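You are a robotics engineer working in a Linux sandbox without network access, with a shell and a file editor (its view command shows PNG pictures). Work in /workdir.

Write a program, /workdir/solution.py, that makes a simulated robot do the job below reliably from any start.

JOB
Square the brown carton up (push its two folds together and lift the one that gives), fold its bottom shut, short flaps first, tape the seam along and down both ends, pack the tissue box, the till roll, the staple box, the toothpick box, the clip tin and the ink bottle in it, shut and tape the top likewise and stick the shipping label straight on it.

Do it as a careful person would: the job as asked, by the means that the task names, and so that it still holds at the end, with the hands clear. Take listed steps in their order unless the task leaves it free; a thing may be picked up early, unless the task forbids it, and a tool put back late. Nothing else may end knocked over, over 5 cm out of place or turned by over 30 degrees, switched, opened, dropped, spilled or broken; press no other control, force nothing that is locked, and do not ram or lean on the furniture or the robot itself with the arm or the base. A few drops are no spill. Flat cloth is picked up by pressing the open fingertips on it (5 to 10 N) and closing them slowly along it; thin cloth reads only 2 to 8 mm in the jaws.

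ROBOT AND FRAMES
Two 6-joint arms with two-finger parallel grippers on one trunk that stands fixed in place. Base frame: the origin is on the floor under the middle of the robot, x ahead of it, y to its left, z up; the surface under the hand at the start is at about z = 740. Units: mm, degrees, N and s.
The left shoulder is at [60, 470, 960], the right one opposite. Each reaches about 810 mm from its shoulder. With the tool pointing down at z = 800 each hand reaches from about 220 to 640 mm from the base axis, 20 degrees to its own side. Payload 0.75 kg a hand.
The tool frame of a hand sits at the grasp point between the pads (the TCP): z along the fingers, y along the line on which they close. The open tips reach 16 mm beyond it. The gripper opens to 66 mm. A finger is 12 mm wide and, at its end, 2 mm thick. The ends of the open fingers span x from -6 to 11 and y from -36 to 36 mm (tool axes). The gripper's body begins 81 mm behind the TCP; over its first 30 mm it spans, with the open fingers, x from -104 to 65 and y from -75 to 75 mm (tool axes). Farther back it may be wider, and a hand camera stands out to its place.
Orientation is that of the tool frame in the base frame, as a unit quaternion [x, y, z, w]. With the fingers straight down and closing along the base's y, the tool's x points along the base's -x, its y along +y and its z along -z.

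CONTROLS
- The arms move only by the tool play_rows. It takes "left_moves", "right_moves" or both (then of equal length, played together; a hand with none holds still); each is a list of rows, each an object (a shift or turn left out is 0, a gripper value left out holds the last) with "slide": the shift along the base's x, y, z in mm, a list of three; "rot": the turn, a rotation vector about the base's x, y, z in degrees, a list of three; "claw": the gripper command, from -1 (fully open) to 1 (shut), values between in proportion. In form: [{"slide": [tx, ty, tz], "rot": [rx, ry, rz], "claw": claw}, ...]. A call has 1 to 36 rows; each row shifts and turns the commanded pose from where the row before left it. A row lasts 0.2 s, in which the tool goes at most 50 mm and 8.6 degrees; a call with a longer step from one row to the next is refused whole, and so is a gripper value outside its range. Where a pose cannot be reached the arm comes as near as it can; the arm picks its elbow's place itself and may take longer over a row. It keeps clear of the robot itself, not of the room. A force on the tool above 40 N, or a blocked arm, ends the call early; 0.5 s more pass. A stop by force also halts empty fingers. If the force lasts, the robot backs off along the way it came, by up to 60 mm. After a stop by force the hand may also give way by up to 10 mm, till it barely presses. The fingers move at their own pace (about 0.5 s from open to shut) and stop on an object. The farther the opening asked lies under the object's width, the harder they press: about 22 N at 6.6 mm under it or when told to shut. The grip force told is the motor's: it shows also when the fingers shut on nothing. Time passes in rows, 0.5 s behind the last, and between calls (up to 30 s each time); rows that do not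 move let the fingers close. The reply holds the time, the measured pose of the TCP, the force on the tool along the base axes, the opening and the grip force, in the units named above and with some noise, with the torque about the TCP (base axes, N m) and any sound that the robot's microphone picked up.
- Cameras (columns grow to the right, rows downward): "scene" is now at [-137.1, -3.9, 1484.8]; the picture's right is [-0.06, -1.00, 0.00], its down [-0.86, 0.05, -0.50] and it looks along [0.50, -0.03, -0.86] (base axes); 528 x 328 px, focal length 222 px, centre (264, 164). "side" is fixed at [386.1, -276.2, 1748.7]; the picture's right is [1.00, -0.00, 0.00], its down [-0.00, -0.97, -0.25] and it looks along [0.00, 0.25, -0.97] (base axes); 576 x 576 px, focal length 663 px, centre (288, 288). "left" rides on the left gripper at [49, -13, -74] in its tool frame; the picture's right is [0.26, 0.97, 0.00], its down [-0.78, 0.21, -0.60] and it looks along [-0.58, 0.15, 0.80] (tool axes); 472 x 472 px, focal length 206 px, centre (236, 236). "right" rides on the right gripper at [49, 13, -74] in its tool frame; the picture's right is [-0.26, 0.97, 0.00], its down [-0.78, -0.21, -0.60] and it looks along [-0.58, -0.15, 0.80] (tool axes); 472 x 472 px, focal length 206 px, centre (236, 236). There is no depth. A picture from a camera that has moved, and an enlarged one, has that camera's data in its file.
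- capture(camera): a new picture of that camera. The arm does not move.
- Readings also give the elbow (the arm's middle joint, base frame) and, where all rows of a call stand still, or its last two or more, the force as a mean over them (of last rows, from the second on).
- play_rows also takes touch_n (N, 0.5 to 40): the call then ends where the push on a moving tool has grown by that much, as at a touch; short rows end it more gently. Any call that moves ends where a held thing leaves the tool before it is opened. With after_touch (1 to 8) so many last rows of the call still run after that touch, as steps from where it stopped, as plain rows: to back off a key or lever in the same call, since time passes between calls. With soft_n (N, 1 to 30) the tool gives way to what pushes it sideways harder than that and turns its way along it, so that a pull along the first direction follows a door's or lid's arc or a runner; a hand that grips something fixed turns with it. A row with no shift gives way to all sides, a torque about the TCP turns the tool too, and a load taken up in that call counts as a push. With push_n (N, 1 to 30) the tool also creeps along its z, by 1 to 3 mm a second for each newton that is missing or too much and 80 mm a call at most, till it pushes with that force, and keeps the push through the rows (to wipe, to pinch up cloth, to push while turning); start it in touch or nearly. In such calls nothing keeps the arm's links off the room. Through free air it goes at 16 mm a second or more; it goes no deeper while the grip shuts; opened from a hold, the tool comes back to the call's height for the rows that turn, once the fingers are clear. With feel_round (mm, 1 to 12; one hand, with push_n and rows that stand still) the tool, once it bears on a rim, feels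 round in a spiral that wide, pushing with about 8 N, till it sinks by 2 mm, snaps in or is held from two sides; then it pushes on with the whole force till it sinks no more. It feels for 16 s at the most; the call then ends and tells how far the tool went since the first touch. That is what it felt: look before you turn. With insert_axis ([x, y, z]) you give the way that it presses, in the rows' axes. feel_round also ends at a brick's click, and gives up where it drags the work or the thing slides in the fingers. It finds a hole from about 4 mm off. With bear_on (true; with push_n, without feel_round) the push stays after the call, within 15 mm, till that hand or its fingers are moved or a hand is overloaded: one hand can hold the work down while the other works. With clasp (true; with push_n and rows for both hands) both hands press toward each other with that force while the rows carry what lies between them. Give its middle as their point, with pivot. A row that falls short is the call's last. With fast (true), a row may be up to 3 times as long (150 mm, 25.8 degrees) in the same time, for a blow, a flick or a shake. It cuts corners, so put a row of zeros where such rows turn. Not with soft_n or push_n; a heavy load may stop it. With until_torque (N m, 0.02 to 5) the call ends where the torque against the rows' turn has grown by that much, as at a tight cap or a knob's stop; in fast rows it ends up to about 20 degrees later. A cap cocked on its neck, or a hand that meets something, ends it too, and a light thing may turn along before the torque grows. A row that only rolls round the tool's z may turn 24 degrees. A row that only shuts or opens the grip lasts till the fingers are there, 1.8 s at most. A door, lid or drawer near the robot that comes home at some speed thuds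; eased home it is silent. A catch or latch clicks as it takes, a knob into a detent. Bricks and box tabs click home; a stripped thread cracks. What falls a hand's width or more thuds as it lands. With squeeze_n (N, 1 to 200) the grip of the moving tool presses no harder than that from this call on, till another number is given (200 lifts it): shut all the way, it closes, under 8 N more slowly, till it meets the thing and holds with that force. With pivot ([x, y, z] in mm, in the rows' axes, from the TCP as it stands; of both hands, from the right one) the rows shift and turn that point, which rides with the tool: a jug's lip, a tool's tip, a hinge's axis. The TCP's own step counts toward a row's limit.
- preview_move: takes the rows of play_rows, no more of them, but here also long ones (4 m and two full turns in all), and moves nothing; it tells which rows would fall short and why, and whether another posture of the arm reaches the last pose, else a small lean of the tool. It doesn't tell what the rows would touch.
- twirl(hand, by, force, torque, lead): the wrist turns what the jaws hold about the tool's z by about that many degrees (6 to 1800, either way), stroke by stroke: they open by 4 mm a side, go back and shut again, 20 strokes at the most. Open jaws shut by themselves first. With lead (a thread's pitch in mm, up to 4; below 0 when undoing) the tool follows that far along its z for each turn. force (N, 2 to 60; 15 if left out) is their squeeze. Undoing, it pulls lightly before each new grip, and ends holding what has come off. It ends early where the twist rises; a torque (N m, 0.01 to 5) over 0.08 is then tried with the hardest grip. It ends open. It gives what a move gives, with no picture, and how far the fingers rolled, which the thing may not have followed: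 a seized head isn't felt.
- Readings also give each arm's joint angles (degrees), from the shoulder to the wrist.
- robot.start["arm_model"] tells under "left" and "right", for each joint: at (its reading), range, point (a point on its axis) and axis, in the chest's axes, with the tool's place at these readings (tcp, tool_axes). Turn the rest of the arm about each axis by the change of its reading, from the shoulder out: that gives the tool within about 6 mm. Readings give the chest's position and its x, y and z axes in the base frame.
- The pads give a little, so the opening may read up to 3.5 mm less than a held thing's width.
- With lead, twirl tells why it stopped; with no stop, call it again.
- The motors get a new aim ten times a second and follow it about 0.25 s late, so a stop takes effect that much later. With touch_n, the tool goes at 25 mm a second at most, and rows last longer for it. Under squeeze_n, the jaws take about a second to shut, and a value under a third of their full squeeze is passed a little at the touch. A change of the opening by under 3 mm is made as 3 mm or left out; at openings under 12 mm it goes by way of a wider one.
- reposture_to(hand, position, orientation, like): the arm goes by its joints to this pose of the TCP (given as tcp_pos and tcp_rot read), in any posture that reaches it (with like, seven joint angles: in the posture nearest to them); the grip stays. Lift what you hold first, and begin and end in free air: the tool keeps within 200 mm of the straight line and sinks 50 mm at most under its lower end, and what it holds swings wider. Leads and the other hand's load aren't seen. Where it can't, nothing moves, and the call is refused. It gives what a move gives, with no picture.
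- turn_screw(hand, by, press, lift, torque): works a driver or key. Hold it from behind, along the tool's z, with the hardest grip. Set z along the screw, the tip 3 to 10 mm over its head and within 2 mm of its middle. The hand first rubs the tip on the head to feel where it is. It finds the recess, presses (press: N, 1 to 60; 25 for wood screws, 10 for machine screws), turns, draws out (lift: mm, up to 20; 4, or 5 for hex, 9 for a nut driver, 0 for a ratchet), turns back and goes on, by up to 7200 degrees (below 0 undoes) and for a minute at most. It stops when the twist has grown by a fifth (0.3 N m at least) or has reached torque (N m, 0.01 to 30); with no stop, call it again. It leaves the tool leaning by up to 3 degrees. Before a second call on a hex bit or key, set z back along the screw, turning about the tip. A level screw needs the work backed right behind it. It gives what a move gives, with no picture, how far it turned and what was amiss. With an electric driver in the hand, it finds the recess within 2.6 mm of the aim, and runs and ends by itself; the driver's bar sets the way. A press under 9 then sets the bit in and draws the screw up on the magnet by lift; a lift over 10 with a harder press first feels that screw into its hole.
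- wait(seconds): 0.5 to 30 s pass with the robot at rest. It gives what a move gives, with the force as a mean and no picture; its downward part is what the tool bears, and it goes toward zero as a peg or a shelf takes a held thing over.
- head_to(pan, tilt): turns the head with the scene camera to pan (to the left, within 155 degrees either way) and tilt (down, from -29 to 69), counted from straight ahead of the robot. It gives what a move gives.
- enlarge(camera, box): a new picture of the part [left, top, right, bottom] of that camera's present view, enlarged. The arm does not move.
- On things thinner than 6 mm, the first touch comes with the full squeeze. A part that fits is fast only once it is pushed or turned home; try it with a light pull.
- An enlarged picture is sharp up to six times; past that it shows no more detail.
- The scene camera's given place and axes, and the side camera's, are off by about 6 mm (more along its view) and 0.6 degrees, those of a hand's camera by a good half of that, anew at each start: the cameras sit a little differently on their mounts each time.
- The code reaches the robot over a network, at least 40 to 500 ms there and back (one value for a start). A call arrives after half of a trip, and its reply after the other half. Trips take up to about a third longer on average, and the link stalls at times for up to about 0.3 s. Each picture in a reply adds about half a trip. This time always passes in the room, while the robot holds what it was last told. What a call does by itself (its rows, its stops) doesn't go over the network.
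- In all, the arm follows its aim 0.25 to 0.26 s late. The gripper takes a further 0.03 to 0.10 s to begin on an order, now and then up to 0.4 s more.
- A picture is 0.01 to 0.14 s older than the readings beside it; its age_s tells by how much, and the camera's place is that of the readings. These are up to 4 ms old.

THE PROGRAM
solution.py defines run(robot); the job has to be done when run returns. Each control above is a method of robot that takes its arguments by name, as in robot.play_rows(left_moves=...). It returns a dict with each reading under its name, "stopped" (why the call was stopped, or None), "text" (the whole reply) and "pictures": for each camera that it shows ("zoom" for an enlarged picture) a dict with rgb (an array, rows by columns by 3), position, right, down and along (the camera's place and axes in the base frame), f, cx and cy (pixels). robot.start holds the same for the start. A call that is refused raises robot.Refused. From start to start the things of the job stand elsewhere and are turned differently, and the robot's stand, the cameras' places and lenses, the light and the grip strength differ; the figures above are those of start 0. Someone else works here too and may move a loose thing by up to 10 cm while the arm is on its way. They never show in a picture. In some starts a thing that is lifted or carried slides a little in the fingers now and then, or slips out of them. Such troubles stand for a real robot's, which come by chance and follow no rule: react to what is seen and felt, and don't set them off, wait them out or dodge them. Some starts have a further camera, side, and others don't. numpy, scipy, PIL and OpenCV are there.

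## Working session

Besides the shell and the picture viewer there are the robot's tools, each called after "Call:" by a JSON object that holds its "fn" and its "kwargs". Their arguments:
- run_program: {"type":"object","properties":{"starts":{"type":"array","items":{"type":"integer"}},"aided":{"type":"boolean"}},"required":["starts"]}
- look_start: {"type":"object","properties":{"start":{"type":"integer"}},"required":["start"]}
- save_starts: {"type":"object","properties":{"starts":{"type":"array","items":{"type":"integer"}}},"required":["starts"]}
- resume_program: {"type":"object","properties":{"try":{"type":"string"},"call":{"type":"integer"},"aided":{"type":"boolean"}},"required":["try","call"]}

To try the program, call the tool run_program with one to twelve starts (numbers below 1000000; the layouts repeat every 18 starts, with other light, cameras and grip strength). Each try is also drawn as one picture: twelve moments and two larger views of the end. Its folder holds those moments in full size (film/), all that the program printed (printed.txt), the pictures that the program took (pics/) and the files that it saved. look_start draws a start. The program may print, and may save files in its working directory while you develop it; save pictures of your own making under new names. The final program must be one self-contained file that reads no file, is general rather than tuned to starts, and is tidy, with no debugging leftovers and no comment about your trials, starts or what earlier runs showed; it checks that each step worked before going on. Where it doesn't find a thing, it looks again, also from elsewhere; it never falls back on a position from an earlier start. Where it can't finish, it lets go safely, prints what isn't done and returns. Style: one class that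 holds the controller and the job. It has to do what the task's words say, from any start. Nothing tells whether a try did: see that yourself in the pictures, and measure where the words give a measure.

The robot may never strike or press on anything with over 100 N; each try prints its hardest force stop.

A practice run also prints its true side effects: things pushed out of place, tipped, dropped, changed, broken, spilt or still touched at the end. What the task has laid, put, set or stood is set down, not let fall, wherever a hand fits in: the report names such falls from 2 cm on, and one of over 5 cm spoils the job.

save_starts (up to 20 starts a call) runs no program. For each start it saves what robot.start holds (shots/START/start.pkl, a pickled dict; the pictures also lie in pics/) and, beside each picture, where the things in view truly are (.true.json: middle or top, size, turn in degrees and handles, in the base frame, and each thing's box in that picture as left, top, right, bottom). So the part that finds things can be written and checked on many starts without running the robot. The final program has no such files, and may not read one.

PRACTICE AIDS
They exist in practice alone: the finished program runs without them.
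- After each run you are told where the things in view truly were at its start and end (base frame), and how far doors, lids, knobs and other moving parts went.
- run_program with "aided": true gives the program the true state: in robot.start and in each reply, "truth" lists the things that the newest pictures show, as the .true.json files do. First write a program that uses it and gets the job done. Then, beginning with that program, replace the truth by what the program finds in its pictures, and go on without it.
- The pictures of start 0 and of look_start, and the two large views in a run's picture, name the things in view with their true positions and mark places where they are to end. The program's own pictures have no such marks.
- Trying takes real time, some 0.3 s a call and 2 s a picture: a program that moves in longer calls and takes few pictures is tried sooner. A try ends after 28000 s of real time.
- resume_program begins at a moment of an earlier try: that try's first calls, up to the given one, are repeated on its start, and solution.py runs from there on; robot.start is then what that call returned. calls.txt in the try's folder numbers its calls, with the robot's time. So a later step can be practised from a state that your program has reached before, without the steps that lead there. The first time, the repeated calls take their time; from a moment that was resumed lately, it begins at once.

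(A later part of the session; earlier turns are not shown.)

```bash
cd /workdir && cat src/3_motion.py src/4_look.py
```

```text
class Packer:
    """The controller and the job."""

    def __init__(self, robot):
        self.robot = robot
        self.last = robot.start
        self.zero = {h: np.zeros(6) for h in HANDS}
        self.foot = {h: np.eye(3) for h in HANDS}
        self.held = {h: np.zeros((0, 4)) for h in HANDS}
        self.things = {"table": [standing(700, 0, 0, (1100, 3000, 100), TABLE - 100)],
                       "trunk": [standing(-110, 0, 0, (600, 1240, 93)), standing(-150, 0, 0, (160, 200, 900))]}
        self.point = {h: vec(0, 0, TIP) for h in HANDS}
        self.load = {h: (np.zeros(3), np.zeros(3)) for h in HANDS}
        self.aim, self.goal, self.posture, self.lag, self.trim, self.push = {}, {}, {}, {}, {}, {}
        self.goods, self.packed = {}, []
        self.mount = {"scene": np.zeros(6)}
        for h in HANDS:
            self.resync(h)
            (p, R), camera = self.pose(h), view_of(robot.start["pictures"][h])
            self.mount[h] = np.r_[(camera.p - p) @ R, turn_of(R.T @ camera.R)]

    # ---- motion ----

    def call(self, name, **args):
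        reply = getattr(self.robot, name)(**args)
        if "left_tcp_pos" in reply:
            self.last = reply
        return reply

    def forward(self, h, q):
        return chain(h, q, self.foot[h])[2:]

    def inverse(self, h, p, R, near=None):
        return inverse(h, p, R, near, self.foot[h])

    def joints(self, h):
        """The true posture: the readings put right by the calibration."""
        coarse = np.delete(vec(*self.last[h + "_joint angles"]), 2)
        R = Rotation.from_quat(self.last[h + "_tcp_rot"]).as_matrix()
        fine = inverse(h, vec(*self.last[h + "_tcp_pos"]), R, coarse)
        return (coarse if fine is None or np.abs(fine - coarse).max() > 2 else fine) + self.zero[h]

    def pose(self, h):
        return self.forward(h, self.joints(h))

    def tip(self, h):
        p, R = self.pose(h)
        return p + R @ self.point[h]

    def force(self, h):
        return np.array(self.last[h + "_wrist_force"], float)

    def opening(self, h):
        return float(self.last[h + "_opening"])

    def resync(self, h):
        """Take the arm's command to be where it stands."""
        q = self.joints(h)
        self.posture[h], self.goal[h] = q, self.forward(h, q)
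        self.lag[h], self.trim[h], self.push[h] = np.zeros(6), np.zeros(6), np.zeros(3)
        self.aim[h] = chain(h, q - self.zero[h] - sag(h, q))[2:]

    def row_to(self, h, q):
        """The step of the command that brings the arm to a true posture."""
        self.lag[h] = np.clip(self.lag[h] + 1.5 * (q - self.posture[h]), -JOINT_FRICTION, JOINT_FRICTION)
        self.posture[h] = q
        lead = self.lag[h] + self.trim[h] + wind_up(h, q, self.push[h], self.point[h]) + wind_up(h, q, *self.load[h])
        p, R = chain(h, q - self.zero[h] - sag(h, q) + lead)[2:]
        slide, rot = p - self.aim[h][0], turn_of(R @ self.aim[h][1].T)
        k = min(1.0, 49.5 / max(norm(slide), 1e-9), 8.5 / max(norm(rot), 1e-9))
        self.aim[h] = (self.aim[h][0] + k * slide, turn(k * rot) @ self.aim[h][1])
        return {"slide": (k * slide).tolist(), "rot": (k * rot).tolist()}

    def play(self, postures, jaws=None, hold=0, **options):
        """Runs through lists of postures, one a row; tells why it was stopped, if it was."""
        count = len(next(iter(postures.values())))
        postures = {h: list(qs) + [qs[-1]] * hold for h, qs in postures.items()}
        for first in range(0, count + hold, 36):
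            rows = {h: [self.row_to(h, q) for q in qs[first:first + 36]] for h, qs in postures.items()}
            for h, opening in (jaws or {}).items():
                rows[h][0]["claw"] = 1 - 2 * min(opening, 66) / 66
            reply = self.call("play_rows", **{h + "_moves": r for h, r in rows.items()}, **options)
            if reply["stopped"]:
                for h in postures:
                    self.resync(h)
                return reply["stopped"]
        for h in postures:
            self.goal[h] = self.forward(h, self.posture[h])
        return None

    def trace(self, paths, step=25.0, swing=6.0):
        """Postures along straight lines through lists of tool poses."""
        at = {h: self.goal[h] for h in paths}
        out = {h: [self.posture[h]] for h in paths}
        for poses in zip(*paths.values()):
            legs = {h: (p - at[h][0], turn_of(R @ at[h][1].T)) for h, (p, R) in zip(paths, poses)}
            n = math.ceil(max(1e-3, *(max(norm(d) / step, norm(r) / swing) for d, r in legs.values())))
            for h, (d, r) in legs.items():
                for k in range(1, n + 1):
                    q = self.inverse(h, at[h][0] + d * k / n, turn(r * k / n) @ at[h][1], out[h][-1])
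                    if margin(q) < -1:
                        raise Trouble(f"the {h} arm does not reach {np.round(at[h][0] + d * k / n)}")
                    out[h].append(q)
            at = dict(zip(paths, poses))
        return {h: qs[1:] for h, qs in out.items()}

    def follow(self, paths, step=25.0, swing=6.0, **options):
        return self.play(self.trace(paths, step, swing), **options)

    def move(self, h, p=None, R=None, opening=None, **options):
        pose = (self.goal[h][0] if p is None else p, self.goal[h][1] if R is None else R)
        return self.follow({h: [pose]}, jaws=None if opening is None else {h: opening}, **options)

    def shift(self, h, d, **options):
        return self.move(h, self.goal[h][0] + d, **options)

    def stay(self, *hands, hold=1):
        return self.play({h: [self.posture[h]] for h in hands}, hold=hold)

    def ease(self, *hands):
        """From their next move on, these hands (or both) push no more."""
        for h in hands or HANDS:
            self.push[h] = np.zeros(3)

    def grip(self, h, opening, **options):
        """Sets the jaws to an opening in mm."""
        self.play({h: [self.posture[h]]}, jaws={h: opening}, hold=2, **options)
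        return self.opening(h)

    def settle(self, *hands, within=1.5, tries=3):
        """In free air, corrects the command till the tool stands at its goal."""
        for _ in range(tries):
            off = [h for h in hands if norm(self.pose(h)[0] - self.goal[h][0]) > within]
            if not off:
                break
            for h in off:
                miss = self.posture[h] - self.joints(h)
                lag = np.where(np.abs(miss) > 0.12, 0.8 * np.sign(miss) * JOINT_FRICTION, self.lag[h])
                self.trim[h] = np.clip(self.trim[h] + 0.8 * miss, -6, 6)
                self.lag[h] = lag
            self.play({h: [self.posture[h]] for h in off})

    def touch_down(self, *hands, most=16):
        """Lowers hands in small steps till they bear on something."""
        for _ in range(most // 2):
            was = {h: self.tip(h)[2] for h in hands}
            self.follow({h: [moved(self.goal[h], -2 * Z)] for h in hands})
            for h in was:
                if was[h] - self.tip(h)[2] < 0.5 and self.pose(h)[0][2] - self.goal[h][0][2] > 2:
                    self.goal[h] = moved(self.goal[h], Z * (self.pose(h)[0] - self.goal[h][0]))
                    self.posture[h] = self.inverse(h, *self.goal[h], self.posture[h])
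                    hands = [other for other in hands if other != h]
            if not hands:
                return True
        return False

    def swing_to(self, targets, **options):
        """Takes arms through free air to postures, by their joints."""
        n = 1
        for h, q in targets.items():
            way = [self.forward(h, self.posture[h] + (q - self.posture[h]) * k / 8) for k in range(9)]
            for (p0, R0), (p1, R1) in zip(way, way[1:]):
                n = max(n, math.ceil(8 * max(norm(p1 - p0) / 40, norm(turn_of(R1 @ R0.T)) / 7.5)))
        return self.play({h: [self.posture[h] + (q - self.posture[h]) * k / n for k in range(1, n + 1)]
                          for h, q in targets.items()}, **options)

    # ---- planning ----

    def balls(self, h, q=None, opening=None):
        tool = np.vstack([hand_balls(h, self.opening(h) if opening is None else opening), self.held[h]])
        return arm_balls(h, self.posture[h] if q is None else q, self.foot[h], tool)

    def room(self, h, postures, opening=None, touching=(), others=None):
        """The least clearance of an arm in each posture. Fingers and what they hold may be touching some things."""
        tool = np.vstack([hand_balls(h, self.opening(h) if opening is None else opening), self.held[h]])
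        balls = np.array([arm_balls(h, q, self.foot[h], tool) for q in postures])
        flat = balls.reshape(-1, 4)
        gap = gaps(flat, [b for name, bs in self.things.items() if name not in touching for b in bs])
        arms = [self.balls(HANDS[h == "left"], q) for q in others or [None]]
        gap = np.minimum(gap.reshape(len(postures), -1).min(1), [apart(a, b) - 12 for a, b in zip(balls, cycle(arms))])
        touched = [b for name in touching for b in self.things.get(name, [])]
        if touched:
            body = np.delete(balls, np.r_[:FINGER_BALLS, len(tool) - len(self.held[h]):len(tool)], 1)
            gap = np.minimum(gap, gaps(body.reshape(-1, 4), touched).reshape(len(postures), -1).min(1))
        return gap

    def rate(self, h, ways, want=20.0, least=0.0, **where):
        """Of ways, each (cost, poses, key), the whole cost and the key of the cheapest that is in reach and clear."""
        rated = []
        for cost, poses, key in ways:
            qs = [None]
            for pose in poses:
                qs.append(self.inverse(h, *pose, qs[-1]))
                if slack(qs[-1]) < 2:
                    break
            else:
                tight = max(0, 20 - min(map(slack, qs[1:])))
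                rated.append((cost + tight ** 2 / 12 + np.abs(qs[1] - self.posture[h]).max() / 60, qs[1:], key))
        best = (np.inf, None)
        for cost, qs, key in sorted(rated, key=lambda way: way[0]):
            if cost > best[0]:
                break
            room = self.room(h, qs, **where).min()
            cost += 60 * (max(0, want - room) / (want - least)) ** 2
            if room > least and cost < best[0]:
                best = (cost, key)
        return best

    def choose(self, h, what, ways, **how):
        cost, key = self.rate(h, ways, **how)
        if cost == np.inf:
            raise NoWay(f"the {h} hand finds no way to {what}")
        return key

    def route(self, h, q):
        """Postures by which an arm gets to q clear of everything."""
        def lifted(q):
            p, R = self.forward(h, q)
            home = unit((shoulder(h) - p) * (1, 1, 0))
            shifts = [-R[:, 2] * 60] + [Z * a + home * b for a, b in ((60, 20), (130, 60), (70, 130), (220, 140))]
            return [[]] + [[c] for c in (self.inverse(h, p + d, R, q) for d in shifts) if slack(c) > 0]

        start = self.posture[h]
        ends = self.room(h, [start, q])
        routes = [[start] + a + via + b + [q] for via in ([], [PARK]) for a in lifted(start) for b in lifted(q)]
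        best = (np.inf, None)
        for way in sorted(routes, key=lambda w: sum(norm((a - b)[:5] * (3, 3, 2, 1, 1)) for a, b in zip(w, w[1:]))):
            qs = np.vstack([np.linspace(a, b, 2 + int(np.abs((a - b) * (9, 9, 8, 3, 3, 2)).max() / 20))
                            for a, b in zip(way, way[1:])])
            gone = np.r_[0, np.cumsum(np.linalg.norm(np.diff([self.forward(h, c)[0] for c in qs], axis=0), axis=1))]
            need = np.minimum(25, np.minimum(ends[0] + gone / 6, ends[1] + (gone[-1] - gone) / 6) - 3)
            lack = (need - self.room(h, qs)).max()
            if lack <= 0:
                return way[1:]
            best = min(best, (lack, way), key=lambda c: c[0])
        if best[0] > 15:
            raise Trouble(f"the {h} arm finds no clear way")
        return best[1][1:]

    def go(self, h, pose, opening=None):
        """Takes an arm through free air to a tool pose or a posture."""
        q = self.inverse(h, *pose) if len(pose) == 2 else pose
        if margin(q) < 0:
            raise Trouble(f"the {h} arm does not reach {np.round(pose[0])}")
        for via in self.route(h, q):
            if self.swing_to({h: via}, jaws=None if opening is None or via is not q else {h: opening}):
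                raise Trouble(f"the {h} arm was stopped on its way")

    def park(self, *hands):
        for h in hands:
            if np.abs(self.posture[h] - PARK).max() > 1:
                self.go(h, PARK)

    # ---- looking ----

    def mounted(self, camera, view, q=None):
        """A view with its camera's place put right by the calibration."""
        if camera == "scene":
            return nudged(view, self.mount[camera])
        p, R = self.forward(camera, self.joints(camera) if q is None else q)
        return view._replace(p=p + R @ self.mount[camera][:3], R=R @ turn(self.mount[camera][3:]))

    def see(self, camera):
        return self.mounted(camera, view_of(self.call("capture", camera=camera)["pictures"][camera]))

    def zoom(self, middle, reach):
        """An enlarged view from the head that shows so many mm above and below a point."""
        wide = nudged(self.wide, self.mount["scene"])
        size = 2 * wide.centre + 1
        half = size * min(0.5, wide.f * reach / ((middle - wide.p) @ wide.R[:, 2]) / size[1])
        at = np.clip(project(wide, middle), half, size - half)
        reply = self.call("enlarge", camera="scene", box=[int(round(c)) for c in (*(at - half), *(at + half))])
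        return self.mounted("scene", view_of(reply["pictures"]["zoom"]))

    def eye_pose(self, h, eye, target, roll):
        """The tool pose in which the hand's camera sees a target from a place, clear of the fingers."""
        R = axes(target - eye, Rz(roll)[:, 0]) @ Rx(-12) @ turn(self.mount[h][3:]).T
        return eye - R @ self.mount[h][:3], R

    def spot_carton(self):
        """Finds the flat carton from the head: its place and an enlarged view of it."""
        for pan, tilt in ((-10, 50), (-25, 45), (5, 45)):
            self.call("head_to", pan=pan, tilt=tilt)
            self.wide = view_of(self.call("capture", camera="scene")["pictures"]["scene"])
            place = find_flat_carton(self.mounted("scene", self.wide))
            if place is not None:
                return place, self.zoom(vec(*place[:2], TABLE) + Rz(place[2])[:, 0] * SHORT, 190)
        raise Trouble("the flat carton is not to be seen")

    def calibrate(self):
        """Finds the errors of the joints' readings and the cameras' mounts from views of the flat carton."""
        place, view = self.spot_carton()
        middle = vec(*place[:2], TABLE) + Rz(place[2])[:, 0] * SHORT
        self.things["sheet"] = [standing(middle[0] + 330, middle[1], 0, (200, 600, 400))]
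        self.things["unseen"] = [standing(600, 0, 0, (900, 2000, 110))]
        sightings = [("scene", None, view, register(view, place))]
        dice = np.random.default_rng(1)
        for h in HANDS:
            postures = []
            for _ in range(3000):
                eye = middle + dice.uniform((-200, -50, 230), (30, 300, 380)) * (1, -side(h), 1)
                q = self.inverse(h, *self.eye_pose(h, eye, middle, dice.uniform(-180, 180)))
                if slack(q) > 12 and abs(q[3]) < 85 and abs(q[5]) < 130 and q[2] < 140 and self.room(h, [q])[0] > 30:
                    postures.append(q)
            if len(postures) < 10:
                raise Trouble(f"the {h} hand cannot look at the carton")
            spread, picked = np.array(postures) * (2, 1.5, 1, 1, 1.5, 0.5), [0]
            while len(picked) < 10:
                picked.append(cdist(spread, spread[picked]).min(1).argmax())
            for q in sorted((postures[k] for k in picked), key=lambda q: q[5]):
                self.go(h, q)
                view = self.see(h)
                sightings.append((h, self.joints(h) - self.zero[h], view, register(view, place)))
            self.park(h)
        del self.things["unseen"]
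        self.adjust(place, [s for s in sightings if s[3]])

    def adjust(self, place, sightings):
        """Fits the calibration and the carton's place to the poses from which the cameras saw it."""
        if any(sum(s[0] == c for s in sightings) < n for c, n in (("scene", 1), ("left", 5), ("right", 5))):
            raise Trouble("the cameras do not show the flat carton well enough")
        given, pivot = dict(self.mount), vec(*place[:2], TABLE)
        play = {c: np.diag(vec(0.7, 0.7, 0.7, 0.2, 0.2, 0.2) ** 2) * (c != "scene") for c in given}
        weights = [np.linalg.cholesky(np.linalg.inv(spread + play[c])).T for c, _, _, (_, spread) in sightings]
        usual = np.r_[[50] * 3, [5] * 3, [0.5] * 3, ([1.2, 1, 1, 2.5, 2, 2.5] + [3] * 3 + [0.3] * 5) * 2]

        def misses(x):
            self.mount["scene"] = x[3:9]
            for h, own in zip(HANDS, x[9:].reshape(2, -1)):
                self.zero[h], self.mount[h] = own[:6], given[h] + own[6:12]
                self.foot[h] = turn([own[12] + 0.45 * side(h), own[13] + 0.2, 0])
            out = [x / usual]
            for weight, (camera, q, view, (seen, _)) in zip(weights, sightings):
                view = self.mounted(camera, view, None if q is None else q + self.zero[camera])
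                p, R = pivot + vec(*x[:2], 0) + Rz(x[2]) @ (seen.p - pivot), Rz(x[2]) @ seen.R
                out.append(weight @ np.r_[view.p - p, turn_of(view.R @ R.T)])
            return np.concatenate(out)

        x = least_squares(misses, np.zeros(37), loss="soft_l1", f_scale=2).x
        misses(x)
        self.flat = place + x[:3]
        for h in HANDS:
            aim = self.aim[h]
            self.resync(h)
            self.aim[h] = aim
```

```bash
cd /workdir && cat src/5_square.py src/6_fold.py
```

```text
    # ---- squaring the carton up ----

    def others(self, *but):
        return [b for name, bs in self.things.items() if name not in ("table", "carton") + but for b in bs]

    def floor_room(self, points, place, *but):
        """The least level distance from some points, given in the axes of a place, to what stands on the table."""
        balls = carried(np.column_stack([points, np.zeros((len(points), 2))]), vec(*place[:2], TABLE), Rz(place[2]))
        return gaps(balls, [(R, middle, half + 500 * Z) for R, middle, half in self.others(*but)]).min()

    def lying_place(self, step, least, most, ahead=0):
        """The place, within some shifts of the lying carton, at which the hands fit best for a step of squaring up."""
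        reach = LONG + 2 * SHORT * cos(step[0])
        rim = border((LONG + reach) / 2, 130) + ((reach - LONG) / 2, 0)
        hands = np.vstack([carried(hand_balls(h, 24), *pose) for h, pose in at_folds(np.zeros(3), *step[:4], 4).items()])

        def cost(place):
            nearest = min(place[0] + Rz(place[2])[0, :2] @ p for p in ((-LONG, -40), (LONG, -60), (reach, -40)))
            tight = min(slack(self.inverse(h, *pose)) for h, pose in at_folds(place, *step[:4]).items())
            if nearest < self.edge or tight < 4:
                return np.inf
            rub = min(self.floor_room(rim, self.flat + (place - self.flat) * k) + 3 - (6 + step[0] / 6) * k ** 4
                      for k in np.linspace(0.2, 1, 5))
            room = gaps(carried(hands, vec(*place[:2], 0), Rz(place[2])), self.others()).min()
            return (max(0, 18 + step[0] / 6 - room) ** 2 + 3 * min(0, rub) ** 2 + max(0, 12 - tight) ** 2
                    + norm((place - self.flat) * (1, 1, 4)) / 10 + (max(0, ahead - place[0]) / 2) ** 2)

        dice = np.random.default_rng(2)
        best = (cost(self.flat) - 25, self.flat)
        for k in range(2500):
            shift = dice.uniform(least, most) if k < 1800 else best[1] - self.flat + dice.normal(0, (10, 4, 1.5))
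            place = self.flat + np.clip(shift, least, most)
            best = min(best, (cost(place), place), key=lambda c: c[0])
        if not np.isfinite(best[0]):
            raise Trouble("there is no place at which both hands reach the carton's folds")
        return best[1]

    def sliding(self, h, place, spots):
        """Tool poses that keep a fingertip on a spot of the flat carton while it slides to a place."""
        ways = []
        for spot, tilt, aside in product(spots, (10, 25, 38, 50), range(-60, 61, 15)):
            on = [vec(*p[:2], TABLE + 8) + Rz(p[2]) @ vec(*spot, 0) for p in np.linspace(self.flat, place, 5)]
            C = Rz(heading(on[0] - shoulder(h)) + aside)
            poses = [tip_at(p, leaning(C[:, 0], tilt, C[:, 1]), HEEL) for p in on]
            ways.append((tilt / 10 + abs(aside) / 20 - spot[1] / 40, poses, poses))
        return self.choose(h, "the flat carton", ways, least=6, opening=8, touching=("table", "carton"))

    def slide_flat(self, place):
        """Presses the fingertips on the flat carton and draws it to a place; it takes both hands to turn it."""
        try:
            paths = {"left": self.sliding("left", place, [(-65, 0), (-80, -105), (-40, -105)])}
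        except Trouble:
            paths = {}
            place = self.flat + 0.7 * (place - self.flat + (Rz(place[2]) - Rz(self.flat[2]))[:, 0] * SHORT) * (1, 1, 0)
        paths["right"] = self.sliding("right", place, [(90, 0), (90, -40)])
        for h in paths:
            self.go(h, moved(paths[h][0], 40 * Z), 8)
        self.follow({h: paths[h][:1] for h in paths}, step=10)
        for h in paths:
            self.push[h] = unit(paths[h][-1][0] - paths[h][0][0] - Z) * 2 - Z * 7
        self.stay(*paths)
        self.follow(paths, step=10, hold=1)
        self.ease()
        self.follow({h: [moved(paths[h][-1], 60 * Z)] for h in paths})
        self.flat = place

    def squeeze(self, place, corner, lift, left_tilt, right_tilt, force):
        """Pushes the folds together till the carton's corner has that angle."""
        u = Rz(place[2])[:, 0]
        self.push = {"left": u * min(force, 12) - Z * (3 + force / 2) * (lift == 0), "right": -u * force}
        poses = at_folds(place, corner, lift, left_tilt, right_tilt)
        self.follow({h: [poses[h]] for h in HANDS}, step=4 if corner < 20 else 7)

    def span(self):
        return norm(self.tip("right") - self.tip("left"))

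    def prise_open(self, higher):
        """Pushes the flat carton's folds together and lifts the right one; tells whether the carton gave."""
        u = Rz(self.flat[2])[:, 0]
        beside = at_folds(self.flat, *SQUARING[0][:4], off=6)
        self.point = {h: TOE for h in HANDS}
        for h in HANDS:
            self.go(h, moved(beside[h], 70 * Z), 24)
        self.follow({h: [moved(beside[h], 16 * Z)] for h in HANDS}, step=15)
        self.settle(*HANDS)
        self.follow({"left": [moved(beside["left"], 4 * Z)], "right": [beside["right"]]}, step=5)
        self.touch_down(*HANDS)
        self.shift("right", Z * higher)
        self.settle("right", within=0.8)
        self.shift("right", -u * 16, step=4)
        self.push = {"left": u * 4 - Z * 6, "right": -u * 4}
        self.stay(*HANDS)
        flat, start = self.span(), dict(self.goal)
        self.flat[:2] += (u * ((self.tip("left") - vec(*self.flat[:2], 0)) @ u + LONG + 1))[:2]
        if abs(flat - 370) < 12:
            self.push = {"left": u * 10 - Z * 8, "right": -u * 10}
            self.stay(*HANDS)
            for step in SQUARING[1:5]:
                self.squeeze(self.flat, *step)
            if 12 < flat - self.span() < 36:
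                return True
            self.follow({h: [start[h]] for h in HANDS}, step=8)
        self.ease()
        self.follow({h: [moved(beside[h], 4 * Z), moved(beside[h], 90 * Z)] for h in HANDS}, step=15)
        return False

    def overbend(self):
        """Squeezes the opened carton past square and lets it spring back."""
        u, end = Rz(self.flat[2])[:, 0], self.lying_place(EASING[-1], (-30, -80, 0), (80, 0, 0), ahead=400)
        for step in SQUARING[5:]:
            self.flat = self.flat - u * 6 * (step[0] > 100)
            self.squeeze(self.flat, *step)
        for step, place in zip(EASING, np.linspace(self.flat, end, len(EASING))):
            self.squeeze(place, *step)
        self.follow({"left": [moved(self.goal["left"], 10 * Z - 14 * u)], "right": [moved(self.goal["right"], 60 * u)]}, step=7)
        self.shift("left", 110 * Z - 30 * u)
        self.things["carton"] = panels(lying(*end, 78))
        self.park(*HANDS)
        self.box = lying(*end, 78)

    def stand_up(self, spot):
        """Takes the open carton by a long flap and stands it at a place."""
        box, ways = self.box, []
        high = HINGE[FRONT] + (BOARD / 2 if min(box.lower) > 80 else FLAP)
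        start, lies = vec(*box.middle[:2], heading(box.R[:, 0])), box.R[2, 2] < 0.7
        spot[2] = start[2] + wrap(spot[2] - start[2], 180)
        boxes = []
        for roll, part in STANDING:
            x, y, yaw = start + (spot - start) * part
            boxes.append(box._replace(middle=vec(x, y, box.middle[2]), R=Rz(yaw)))
            if lies:
                boxes[-1] = Box(vec(x, y, TABLE + 82 * cos(roll) + high * sin(roll)), Rz(yaw) @ Rx(90 - roll),
                                box.corner, (roll / 5 - 18,) * 4, box.lower)
        for along, slant, flip in product((-40, 0, 40), range(-48, 49, 8), (1, -1)):
            poses = [pinching(step, BACK, along, 48, slant, flip) for step in boxes]
            poses = [backed(poses[0], 50)] + poses + [backed(poses[-1], 60)]
            ways.append((abs(along) / 8 + abs(slant) / 16, poses, poses))
        poses = self.choose("right", "a flap of the carton", ways, opening=60, touching=("carton",))
        self.go("right", poses[0], 60)
        self.settle("right", within=3)
        self.move("right", *poses[1], step=12)
        if self.grip("right", 0) > 0.8:
            self.follow({"right": poses[2:-1]}, step=15, hold=1)
            self.box = boxes[-1]
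        self.grip("right", 36)
        self.move("right", *backed(self.goal["right"], 60), step=15)
        self.things["carton"] = panels(self.box)

    def work_place(self, best=(385, -168)):
        """The free place for the standing carton that is nearest to the one at which the hands work best."""
        rated = []
        for x, y in product(range(320, 520, 5), range(-420, -80, 5)):
            room = self.floor_room(border(108, 83), (x, y, -95))
            rated.append((abs(x - best[0]) + abs(y - best[1]) + 30 * max(0, 35 - room) + 3 * max(0, self.edge + 115 - x), x, y))
        return vec(*min(rated)[1:], -95)

    def square_up(self):
        for higher in (0.5, 2, 0, 3, 1, 2, 0, 4):
            for _ in range(3):
                self.find_flat()
                place = self.lying_place(SQUARING[0], (-220, -80, -15), (40, 80, 35))
                if norm((place - self.flat) * (1, 1, 3)) < 9:
                    break
                self.slide_flat(place)
            else:
                self.find_flat()
            if self.prise_open(higher):
                self.overbend()
                self.find_box()
                return self.stand_up(self.work_place())
        raise Trouble("the flat carton does not give")

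    # ---- folding the flaps ----

    def on_top(self, along, across, up=0.0):
        """A point counted from the middle of the carton's shut top."""
        return self.box.middle + self.box.R @ vec(along, across, HINGE[FRONT] + BOARD + up)

    def behind_flap(self, k, along, out, fold):
        p, F = on_flap(self.box, k, along, out, fold)
        return p - 3 * F[:, 1]

    def expect(self, *upper):
        self.box = self.box._replace(upper=upper)
        self.things["carton"] = panels(self.box)

    def bend(self, k, folds, place=None, down=0.0):
        """Pinches a flap, slides the carton by it to a place and leads the flap through some folds."""
        box, ways = self.box, []
        if place is not None:
            box = box._replace(middle=vec(*place[:2], box.middle[2]), R=Rz(place[2]), corner=90.0)
        for along, slant, flip in product((-20, 0, 20), range(-40, 41, 8), (1, -1)):
            poses = [pinching(self.box, k, along, out, slant, flip) for out in (95, 55)]
            poses += [pinching(box, k, along, 55, slant, flip, fold) for fold in folds]
            poses.append(pinching(box, k, along, 95, slant, flip, folds[-1]))
            ways.append((abs(along) / 10 + abs(slant) / 8, poses, poses))
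        poses = self.choose("right", "a flap", ways, opening=8, touching=("carton",), least=-6)
        self.go("right", poses[0], 36)
        self.settle("right", within=3)
        self.move("right", *poses[1], step=15)
        way_out = poses[0]
        if self.grip("right", 0) > 0.8:
            way_out = poses[-1]
            self.push["right"] = down * (0.25 * panels(box)[3 * k][0][:, 1] - Z)
            self.follow({"right": poses[2:-1]}, step=10)
            self.box = box._replace(upper=tuple(np.where(np.arange(4) == k, folds[-1], box.upper)))
        self.ease()
        self.grip("right", 24)
        self.move("right", *way_out, step=15)
        self.find_box()

    def crease(self, k):
        """Bends a short flap in between the long ones, which holds the carton square."""
        self.bend(k, (15, 35, 56, 28), self.work_place())

    def fold_short_flaps(self):
        """Each hand folds a short flap; the right hand's open jaws then hold both down."""
        (u, v, _), now = self.box.R.T, self.box.upper
        self.point = {h: vec(0, 0, TIP) for h in HANDS}
        self.box = self.box._replace(corner=90.0)
        self.expect(now[FRONT], 106, now[BACK], 106)
        right = [tip_at(self.behind_flap(RIGHT, 0, 58 + fold / 8, fold), axes(-Z, -u), (0, -34, TIP))
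                 for fold in (now[RIGHT] - 14, *np.maximum(now[RIGHT], (30, 55, 64, 72, 78, 92, 104)))]
        ways = []
        for tilt, off, flip in product((35, 40, 45, 50), (0, 10, 20), (1, -1)):
            poses = [tip_at(self.behind_flap(LEFT, 0, 60 - fold / 5.5, fold), Rz(off) @ leaning(u, tilt, flip * v))
                     for fold in (now[LEFT] - 14, *np.maximum(now[LEFT], (30, 58, 80, 95, 106, 106, 106)))]
            ways.append((tilt / 3 + off / 3, poses, poses))
        left = self.choose("left", "the left short flap", ways, opening=16, touching=("carton",), least=-3,
                           others=[self.inverse("right", *pose) for pose in right])
        self.expect(*now)
        self.go("right", moved(right[0], 50 * Z), 66)
        self.go("left", backed(left[0], 30), 16)
        self.follow({"left": left[:1], "right": right[:1]}, step=15)
        self.settle(*HANDS, within=2.5)
        self.follow({"left": left[1:], "right": right[1:]}, step=8)
        self.expect(now[FRONT], 104, now[BACK], 104)
        self.shift("left", 60 * Z - 70 * u, step=15)

    def fold_long_flaps(self):
        """The left hand bends the near flap over the short ones; the right hand folds the far one and presses both down."""
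        (u, v, _), now = self.box.R.T, self.box.upper
        self.expect(90, 90, now[BACK], 90)
        ways = []
        for slant, along, flip in product((54, 58, 62, 66, 70), (-55, -65), (1, -1)):
            poses = [pinching(self.box, FRONT, along, 55, slant, flip, fold) for fold in (now[FRONT], 15, 30, 45, 58)]
            ways.append((abs(slant - 58) / 3, poses, poses))
        left = self.choose("left", "the near long flap", ways, opening=4, touching=("carton",), least=-3)
        self.expect(*now)
        self.go("left", moved(left[0], 45 * Z - 20 * u), 30)
        self.settle("left", within=2.5)
        self.move("left", *left[0], step=12)
        self.grip("left", 0)
        self.push["left"] = -7 * Z
        self.follow({"left": left[1:]}, step=8)
        self.expect(58, 88, now[BACK], 88)
        self.shift("right", 125 * Z + 15 * u)
        R = leaning(-u, 20, v)
        right = [tip_at(self.behind_flap(BACK, -60, 68, fold), R, (0, 34, TIP)) for fold in (now[BACK] - 14, 10, 30, 50, 66)]
        self.follow({"right": [moved(right[0], 40 * Z), right[0]]})
        self.push["left"] = 2 * v - 7 * Z
        self.follow({"left": left[-1:] * 4, "right": right[1:]}, step=8)
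        self.ease()
        self.grip("left", 16)
        self.move("left", *backed(left[-1], 80), step=15)
        self.push["right"] = -12 * Z
        self.move("right", *tip_at(self.on_top(70, 0, 2), R), step=8)
        self.expect(90, 90, 90, 90)
```

```bash
cd /workdir && cat src/7_tape.py src/8_pack.py
```

```text
    # ---- taping ----

    def taping(self, along, up, lean, across=0.0):
        """The gun's pose with its roller at a place by the seam and its handle leaning ahead."""
        u, v, _ = self.box.R.T
        R = axes(v, Z * sin(lean) - u * cos(lean))
        return self.on_top(along, across, up) - R @ ROLLER, R

    def gun_angle(self, guns):
        """The angle of the fingers to the gun's handle at which the hand reaches all along the seam."""
        ways = [(-angle / 4, [holding_gun(*gun, angle) for gun in guns], angle) for angle in range(-60, -19, 5)]
        return self.choose("right", "the start of the seam", ways, touching=("carton",), others=[PARK], opening=22)

    def hold_seam(self, places, beside):
        """The left hand presses both long flaps down, clear of some postures of the right arm."""
        (u, v, _), ways = self.box.R.T, []
        for along, off, tilt, flip in product(places, range(0, 71, 10), (45, 50, 55, 60), (1, -1)):
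            pose = tip_at(self.on_top(along, 0), Rz(off) @ leaning(u, tilt, flip * v), (6 * flip, 0, TIP))
            ways.append((off / 10 + tilt / 5, [pose] * len(beside), pose))
        pose = self.choose("left", "the seam", ways, least=-8, opening=66, touching=("carton",), others=beside)
        self.go("left", moved(pose, 30 * Z), 66)
        self.settle("left", within=3)
        self.move("left", *moved(pose, 2 * Z), step=8)
        self.push["left"] = -13 * Z
        self.stay("left")

    def leave_seam(self, h):
        self.ease(h)
        self.move(h, *backed(moved(self.goal[h], 25 * Z), 30))

    def raising(self, place, tilts, *grasp):
        """The tool poses that hold the lying gun by its handle and raise it on its nose."""
        p, R = vec(*place[:2], TABLE + 37), Rz(place[2])
        return [holding_gun(p + R @ (NOSE - Ry(rise) @ NOSE), R @ Ry(rise), 90 - rise - tilt, *grasp)
                for rise, tilt in zip(range(0, 61, 10), np.linspace(*tilts, 7))]

    def hang_gun(self, angle):
        """Tilts the hand and slackens the grip, so that the gun swings down to an angle to the fingers."""
        tilt, ways = 7 * np.sign(self.grasp[0] - angle) - angle, []
        for x, spin in product((400, 440, 480), (0, 20, 40)):
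            pose = vec(x, np.clip(self.gun[1], -560, -440), 1070), Rz(spin) @ leaning(X, tilt, Y)
            ways.append((spin / 10 + norm(pose[0] - self.goal["right"][0]) / 20, [pose], pose))
        self.move("right", *self.choose("right", "hang the gun", ways, touching=("table", "tape gun board")), step=15, swing=3)
        for force in (7, 200):
            self.play({"right": [self.posture["right"]]}, jaws={"right": 0}, hold=5, squeeze_n=force)
        self.carry_gun((angle, *self.grasp[1:]))
        self.find_grasp()

    def take_gun(self, angle):
        ways = []
        for tilts in product((0, 10, 20), (15, 30)):
            poses = self.raising(self.gun, tilts)
            poses.append(moved(poses[-1], (-30, 0, 70)))
            ways.append((sum(tilts) / 5, poses, poses))
        poses = self.choose("right", "the tape gun", ways, opening=60, touching=("gun", "table", "tape gun board"))
        self.go("right", backed(poses[0], 50), 60)
        self.settle("right", within=3)
        self.move("right", *poses[0], step=12)
        self.settle("right")
        if not 17 < self.grip("right", 0) < 26:
            return False
        del self.things["gun"]
        self.carry_gun((15, 0, 0))
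        self.follow({"right": poses[1:]}, step=14)
        self.hang_gun(angle)
        return True

    def put_gun_back(self):
        self.hang_gun(10)
        poses = self.raising(self.gun_home, (0, 20), *self.grasp[1:])[::-1]
        self.move("right", *moved(poses[0], 25 * Z), step=15, swing=3)
        self.settle("right", within=3)
        self.held["right"], self.load["right"], self.point["right"] = np.zeros((0, 4)), np.zeros((2, 3)), vec(0, 0, TIP)
        self.follow({"right": poses}, step=10, swing=3, hold=1)
        self.settle("right")
        self.grip("right", 60)
        self.move("right", *backed(poses[-1], 70), step=15)
        self.gun = self.gun_home
        self.find_gun()

    def carry_gun(self, grasp):
        p, R = holding_gun(np.zeros(3), np.eye(3), *grasp)
        self.held["right"], self.point["right"] = carried(GUN_BALLS, -p @ R, R.T), (ROLLER - p) @ R
        self.load["right"], self.grasp = (GUN_WEIGHT * Z, (GUN_MIDDLE - p) @ R), grasp

    def roll(self, along, up, lean, ahead, down):
        """Rolls the gun to a place and steers it back to its track; tells how far it is off, in the carton's axes."""
        push, (p, G) = vec(ahead, 0, -down), self.taping(along, up, lean)
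        self.push["right"] = self.box.R @ push
        twist = np.cross(ROLLER - GRIP, self.push["right"] @ G) + np.cross(GUN_MIDDLE - GRIP, GUN_WEIGHT * G[2])
        tcp, R = holding_gun(p, G, *self.grasp, 1 + twist[2] / 400)
        self.point["right"] = (p + G @ ROLLER - tcp) @ R
        if self.move("right", tcp + self.box.R @ (self.felt + self.steer), R, step=5, swing=1.2):
            raise Trouble("the tape gun was stopped")
        off = (self.tip("right") - self.on_top(along, 0, up)) @ self.box.R - self.felt
        self.steer = np.clip(self.steer - 0.6 * off * (push == 0), -15, 15)
        return off

    def start_tape(self):
        """Rolls the tape up the left end and onto the seam, feeling for the wall and its upper edge."""
        way = [holding_gun(*self.taping(*step), *self.grasp) for step in PASSING]
        self.go("right", way[0])
        self.settle("right", within=2)
        self.follow({"right": way[1:4]}, step=18)
        self.settle("right", within=2)
        self.follow({"right": way[4:]}, step=18)
        self.settle("right", within=1)
        self.felt, self.steer = np.zeros(3), np.zeros(3)
        for step in UP_THE_END:
            self.felt[0] += self.roll(*step)[0]
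        self.felt[0] = np.clip(self.felt[0], -5, 5)
        for step in OVER_THE_EDGE:
            self.roll(*step)
        self.steer[2] /= 2
        for step in ONTO_THE_SEAM:
            self.felt[2] += self.roll(*step)[2]
        if self.felt[2] < -12:
            raise Trouble("the gun's roller is not on the seam")

    def tape_seam(self):
        self.start_tape()
        self.ease("left")
        self.follow({"left": [moved(self.goal["left"], self.box.R @ by) for by in ((0, -15, 45), (0, -100, 45), (-220, -100, 45))]})
        for step in ALONG_THE_SEAM:
            self.felt[2] += self.roll(*step)[2]
        self.hold_seam((-70,), [self.posture["right"]])
        self.end_tape()

    def end_tape(self):
        """Rolls the tape down the right end and cuts it."""
        for step in ROUND_THE_EDGE:
            self.roll(*step)
        for step in DOWN_THE_END:
            self.felt[0] += np.clip(self.roll(*step)[0], -6, 6)
        for lean in (65, 52, 45, 38, 31, 25):
            self.roll(*DOWN_THE_END[-1][:2], lean, -3, 0)
            if "snap" in str(self.last.get("heard")):
                break
        self.ease("right")
        self.follow({"right": [moved(self.goal["right"], self.box.R @ by) for by in ((35, 0, 10), (80, 0, 60))]})

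    def get_ready(self):
        guns = [self.taping(*step) for step in PASSING] + [self.taping(*step[:3]) for step in UP_THE_END + ONTO_THE_SEAM]
        angle = self.gun_angle(guns)
        self.things["taping"] = [block for gun in guns for block in gun_blocks(*gun)]
        self.hold_seam(range(-20, 21, 10), [self.posture["right"]] + [self.inverse("right", *holding_gun(*g, angle)) for g in guns])
        del self.things["taping"]
        self.leave_seam("right")
        return angle

    # ---- turning the carton over and packing it ----

    def lay_down(self):
        """Clasps the carton's ends and rolls it onto its back wall; the left fingertips are the pivot."""
        box, frames, paths = self.box, [], {}
        for roll, lift in ((0, 0), (0, 18), *((roll, 22) for roll in range(15, 91, 15)), (90, 0)):
            middle = box.middle + np.maximum(0, (420, self.gun[1] + 322, 0) - box.middle) * roll / 90
            frames.append((vec(*middle[:2], TABLE + 131 * cos(roll) + 84 * sin(roll) + lift), box.R @ Rx(-roll)))
        for h, opening, rolls in (("left", 0, (0, -20)), ("right", 48, (-6, 4))):
            out, ways = side(h) * X, []
            for roll, lean in product(rolls, (78, 84)):
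                R = Rx(roll) @ leaning(-out, lean, -side(h) * Y)
                poses = [tip_at(middle + B @ (out * (LONG + BOARD + 1) + (0, -45, 10)), (B if opening else box.R) @ R)
                         for middle, B in frames]
                poses = [backed(poses[0], 20), *poses, backed(poses[-1], 20)]
                ways.append((-lean, poses, poses))
            del self.things["carton"]
            paths[h] = self.choose(h, "clasp the carton", ways, opening=opening)
            self.expect(*box.upper)
            self.go(h, paths[h][0], opening)
        self.settle(*HANDS, within=2)
        self.follow({h: paths[h][1:2] for h in HANDS}, step=6)
        self.push = {h: -side(h) * box.R[:, 0] * 8 for h in HANDS}
        self.stay(*HANDS)
        self.follow({h: paths[h][2:-1] for h in HANDS}, step=10, swing=4, hold=1)
        self.ease()
        self.follow({h: paths[h][-1:] for h in HANDS}, step=8)
        self.box = Box(frames[-1][0], box.R @ Rx(90), lower=(90,) * 4)
        self.expect(0, 0, 0, 0)
        self.park(*HANDS)

    def grasps(self, name, place, slew=0):
        """A thing's place with each yaw at which the jaws can take it, or slew it round a little, and the cost of that."""
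        if is_round(name):
            return [(0, place + (0, 0, spin, 0)) for spin in range(0, 360, 20)]
        return [(abs(off) * 2, place + (0, 0, spin + off, 0)) for spin in (0, 180) for off in {-slew, 0, slew}]

    def carry(self, h, name, ends, tilts, rise, slew=0):
        """Takes one of the goods to one of some places, each (cost, place); tells whether it got there."""
        good, jaws = GOODS[name], min(66, GOODS[name].width + 26)
        shape, ways = self.things.pop(name), []
        where = dict(want=14, least=3, touching=("table", "goods board"))
        for tilt in tilts:
            takes = [(cost, [take, moved(take, 85 * Z)], (place, take))
                     for cost, place in self.grasps(name, self.goods[name], slew) for take in [taking(name, *place, tilt)]]
            puts = [(cost, [moved(put, rise), put], (place, put)) for cost, place in ends for put in [taking(name, *place, tilt)]]
            a, take = self.rate(h, takes, opening=jaws, **where)
            b, put = self.rate(h, puts if take else [], opening=good.width + 9, **where)
            ways.append((a + b + abs(tilt) / 5, take, put))
        self.things[name] = shape
        cost, *way = min(ways, key=lambda way: way[0])
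        if cost == np.inf:
            raise NoWay(f"the {h} hand finds no way to carry the {name}")
        (start, take), (end, put) = way
        self.go(h, moved(take, 60 * Z), jaws)
        self.move(h, *moved(take, 26 * Z), step=15)
        self.settle(h)
        self.move(h, *take, step=9)
        self.settle(h, within=2.5)
        arrived = abs(self.grip(h, 0, squeeze_n=10) + 1 - good.width) < 5
        if arrived:
            del self.things[name]
            self.held[h] = carried(good_balls(name, *start), -take[0] @ take[1], take[1].T)
            self.move(h, *moved(take, 85 * Z), step=15)
            self.go(h, moved(put, rise))
            self.settle(h, within=3)
            self.move(h, *moved(put, 22 * Z), step=15)
            self.settle(h)
            self.move(h, *put, step=6)
            self.goods[name], self.things[name], self.held[h] = end, good_blocks(name, *end), np.zeros((0, 4))
        self.grip(h, good.width + 9 if arrived else jaws, squeeze_n=200)
        self.shift(h, rise if arrived else 60 * Z, step=15)
        return arrived

    def pass_on(self, name):
        """The left hand sets one of the goods down beside the carton, where the right hand reaches it."""
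        good, spots = GOODS[name], []
        for along, across in product(range(-170, -261, -15), range(-150, 61, 30)):
            x, y, _ = self.on_top(along, across)
            if x > self.edge + 60 and self.floor_room([(0, 0)], (x, y, 0), name) > good.size[0] / 2 + 15:
                for yaw in range(0, 360, 20):
                    qs = [self.inverse("right", *taking(name, x, y, yaw, TABLE + up, STOWING_TILT)) for up in (0, 85)]
                    if min(map(slack, qs)) > 4:
                        room = self.room("right", qs, 66, ("table", name)).min()
                        spots.append((max(0, 25 - room) ** 2 / 5 + max(0, 20 - slack(qs[0])), vec(x, y, yaw, TABLE)))
        if is_round(name):
            spots = {tuple(spot[:2]): (cost, spot) for cost, spot in sorted(spots, key=lambda c: -c[0])}.values()
        ends = [(cost, end) for cost, spot in spots if cost < 80 for _, end in self.grasps(name, spot)]
        return self.carry("left", name, ends, (-25, -12, 0, 15, 30, 40, 48), 70 * Z, 0.7 * (66 - good.width))

    def swivel(self, name):
        """Pushes one end of a box that lies across the left arm's reach, so that it turns."""
        (x, y, yaw, foot), (a, b, c), ways = self.goods[name], GOODS[name].size, []
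        across = abs(wrap(yaw - heading(vec(x, y, 0) - shoulder("left")), 180)) > 58 and not is_round(name)
        for spin, end, tilt in product((90, -90), (1, -1), (30, 38, 46)) if across else ():
            C, R = Rz(yaw + spin), Rz(yaw + spin + 20 * end) @ leaning(X, tilt, Y)
            poses = [tip_at(vec(x, y, foot + c - 13) + C @ (ahead - b / 2, end * (a / 2 - 8), up), R)
                     for ahead, up in ((-16, 60), (-16, 0), (24, 0), (10, 60))]
            ways.append((tilt / 5, poses + [taking(name, x, y, yaw + spin + 30 * end, foot, 44)], (poses, end)))
        poses, end = self.choose("left", f"turn the {name}", ways, least=3, opening=0, touching=(name, "goods board", "table"))
        self.go("left", poses[0], 0)
        self.settle("left")
        self.follow({"left": poses[1:]}, step=6)
        self.goods[name] = vec(x, y, yaw - 45 * end, foot)

    def stow(self, name):
        (along, across, yaw), on = GOODS[name].berth, GOODS[name].on
        foot = TABLE + 2 * BOARD + (GOODS[on].size[2] if on else 0)
        berth = vec(*self.on_top(along, across)[:2], heading(self.box.R[:, 0]) + yaw, foot)
        if self.carry("right", name, [(0, berth)], [STOWING_TILT], Z * (TABLE + 205 - foot)):
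            self.packed.append(name)

    def pack_next(self):
        """Stows the next of the goods, or else does what brings that nearer."""
        name, *later = (name for name in GOODS if name not in self.packed)
        later.sort(key=lambda other: norm((self.goods[other] - self.goods[name])[:2]))
        steps = [(self.stow, name), (self.pass_on, name), (self.swivel, name)]
        for step, thing in steps + [(self.pass_on, other) for other in later]:
            with suppress(NoWay):
                return step(thing)
        raise Trouble(f"no hand reaches the {name}")

    def pack(self):
        for _ in range(30):
            self.park(*HANDS)
            self.find_box()
            self.find_goods()
            if len(self.packed) == len(GOODS):
                return
            self.pack_next()
        raise Trouble("the goods do not stay in the fingers")
```

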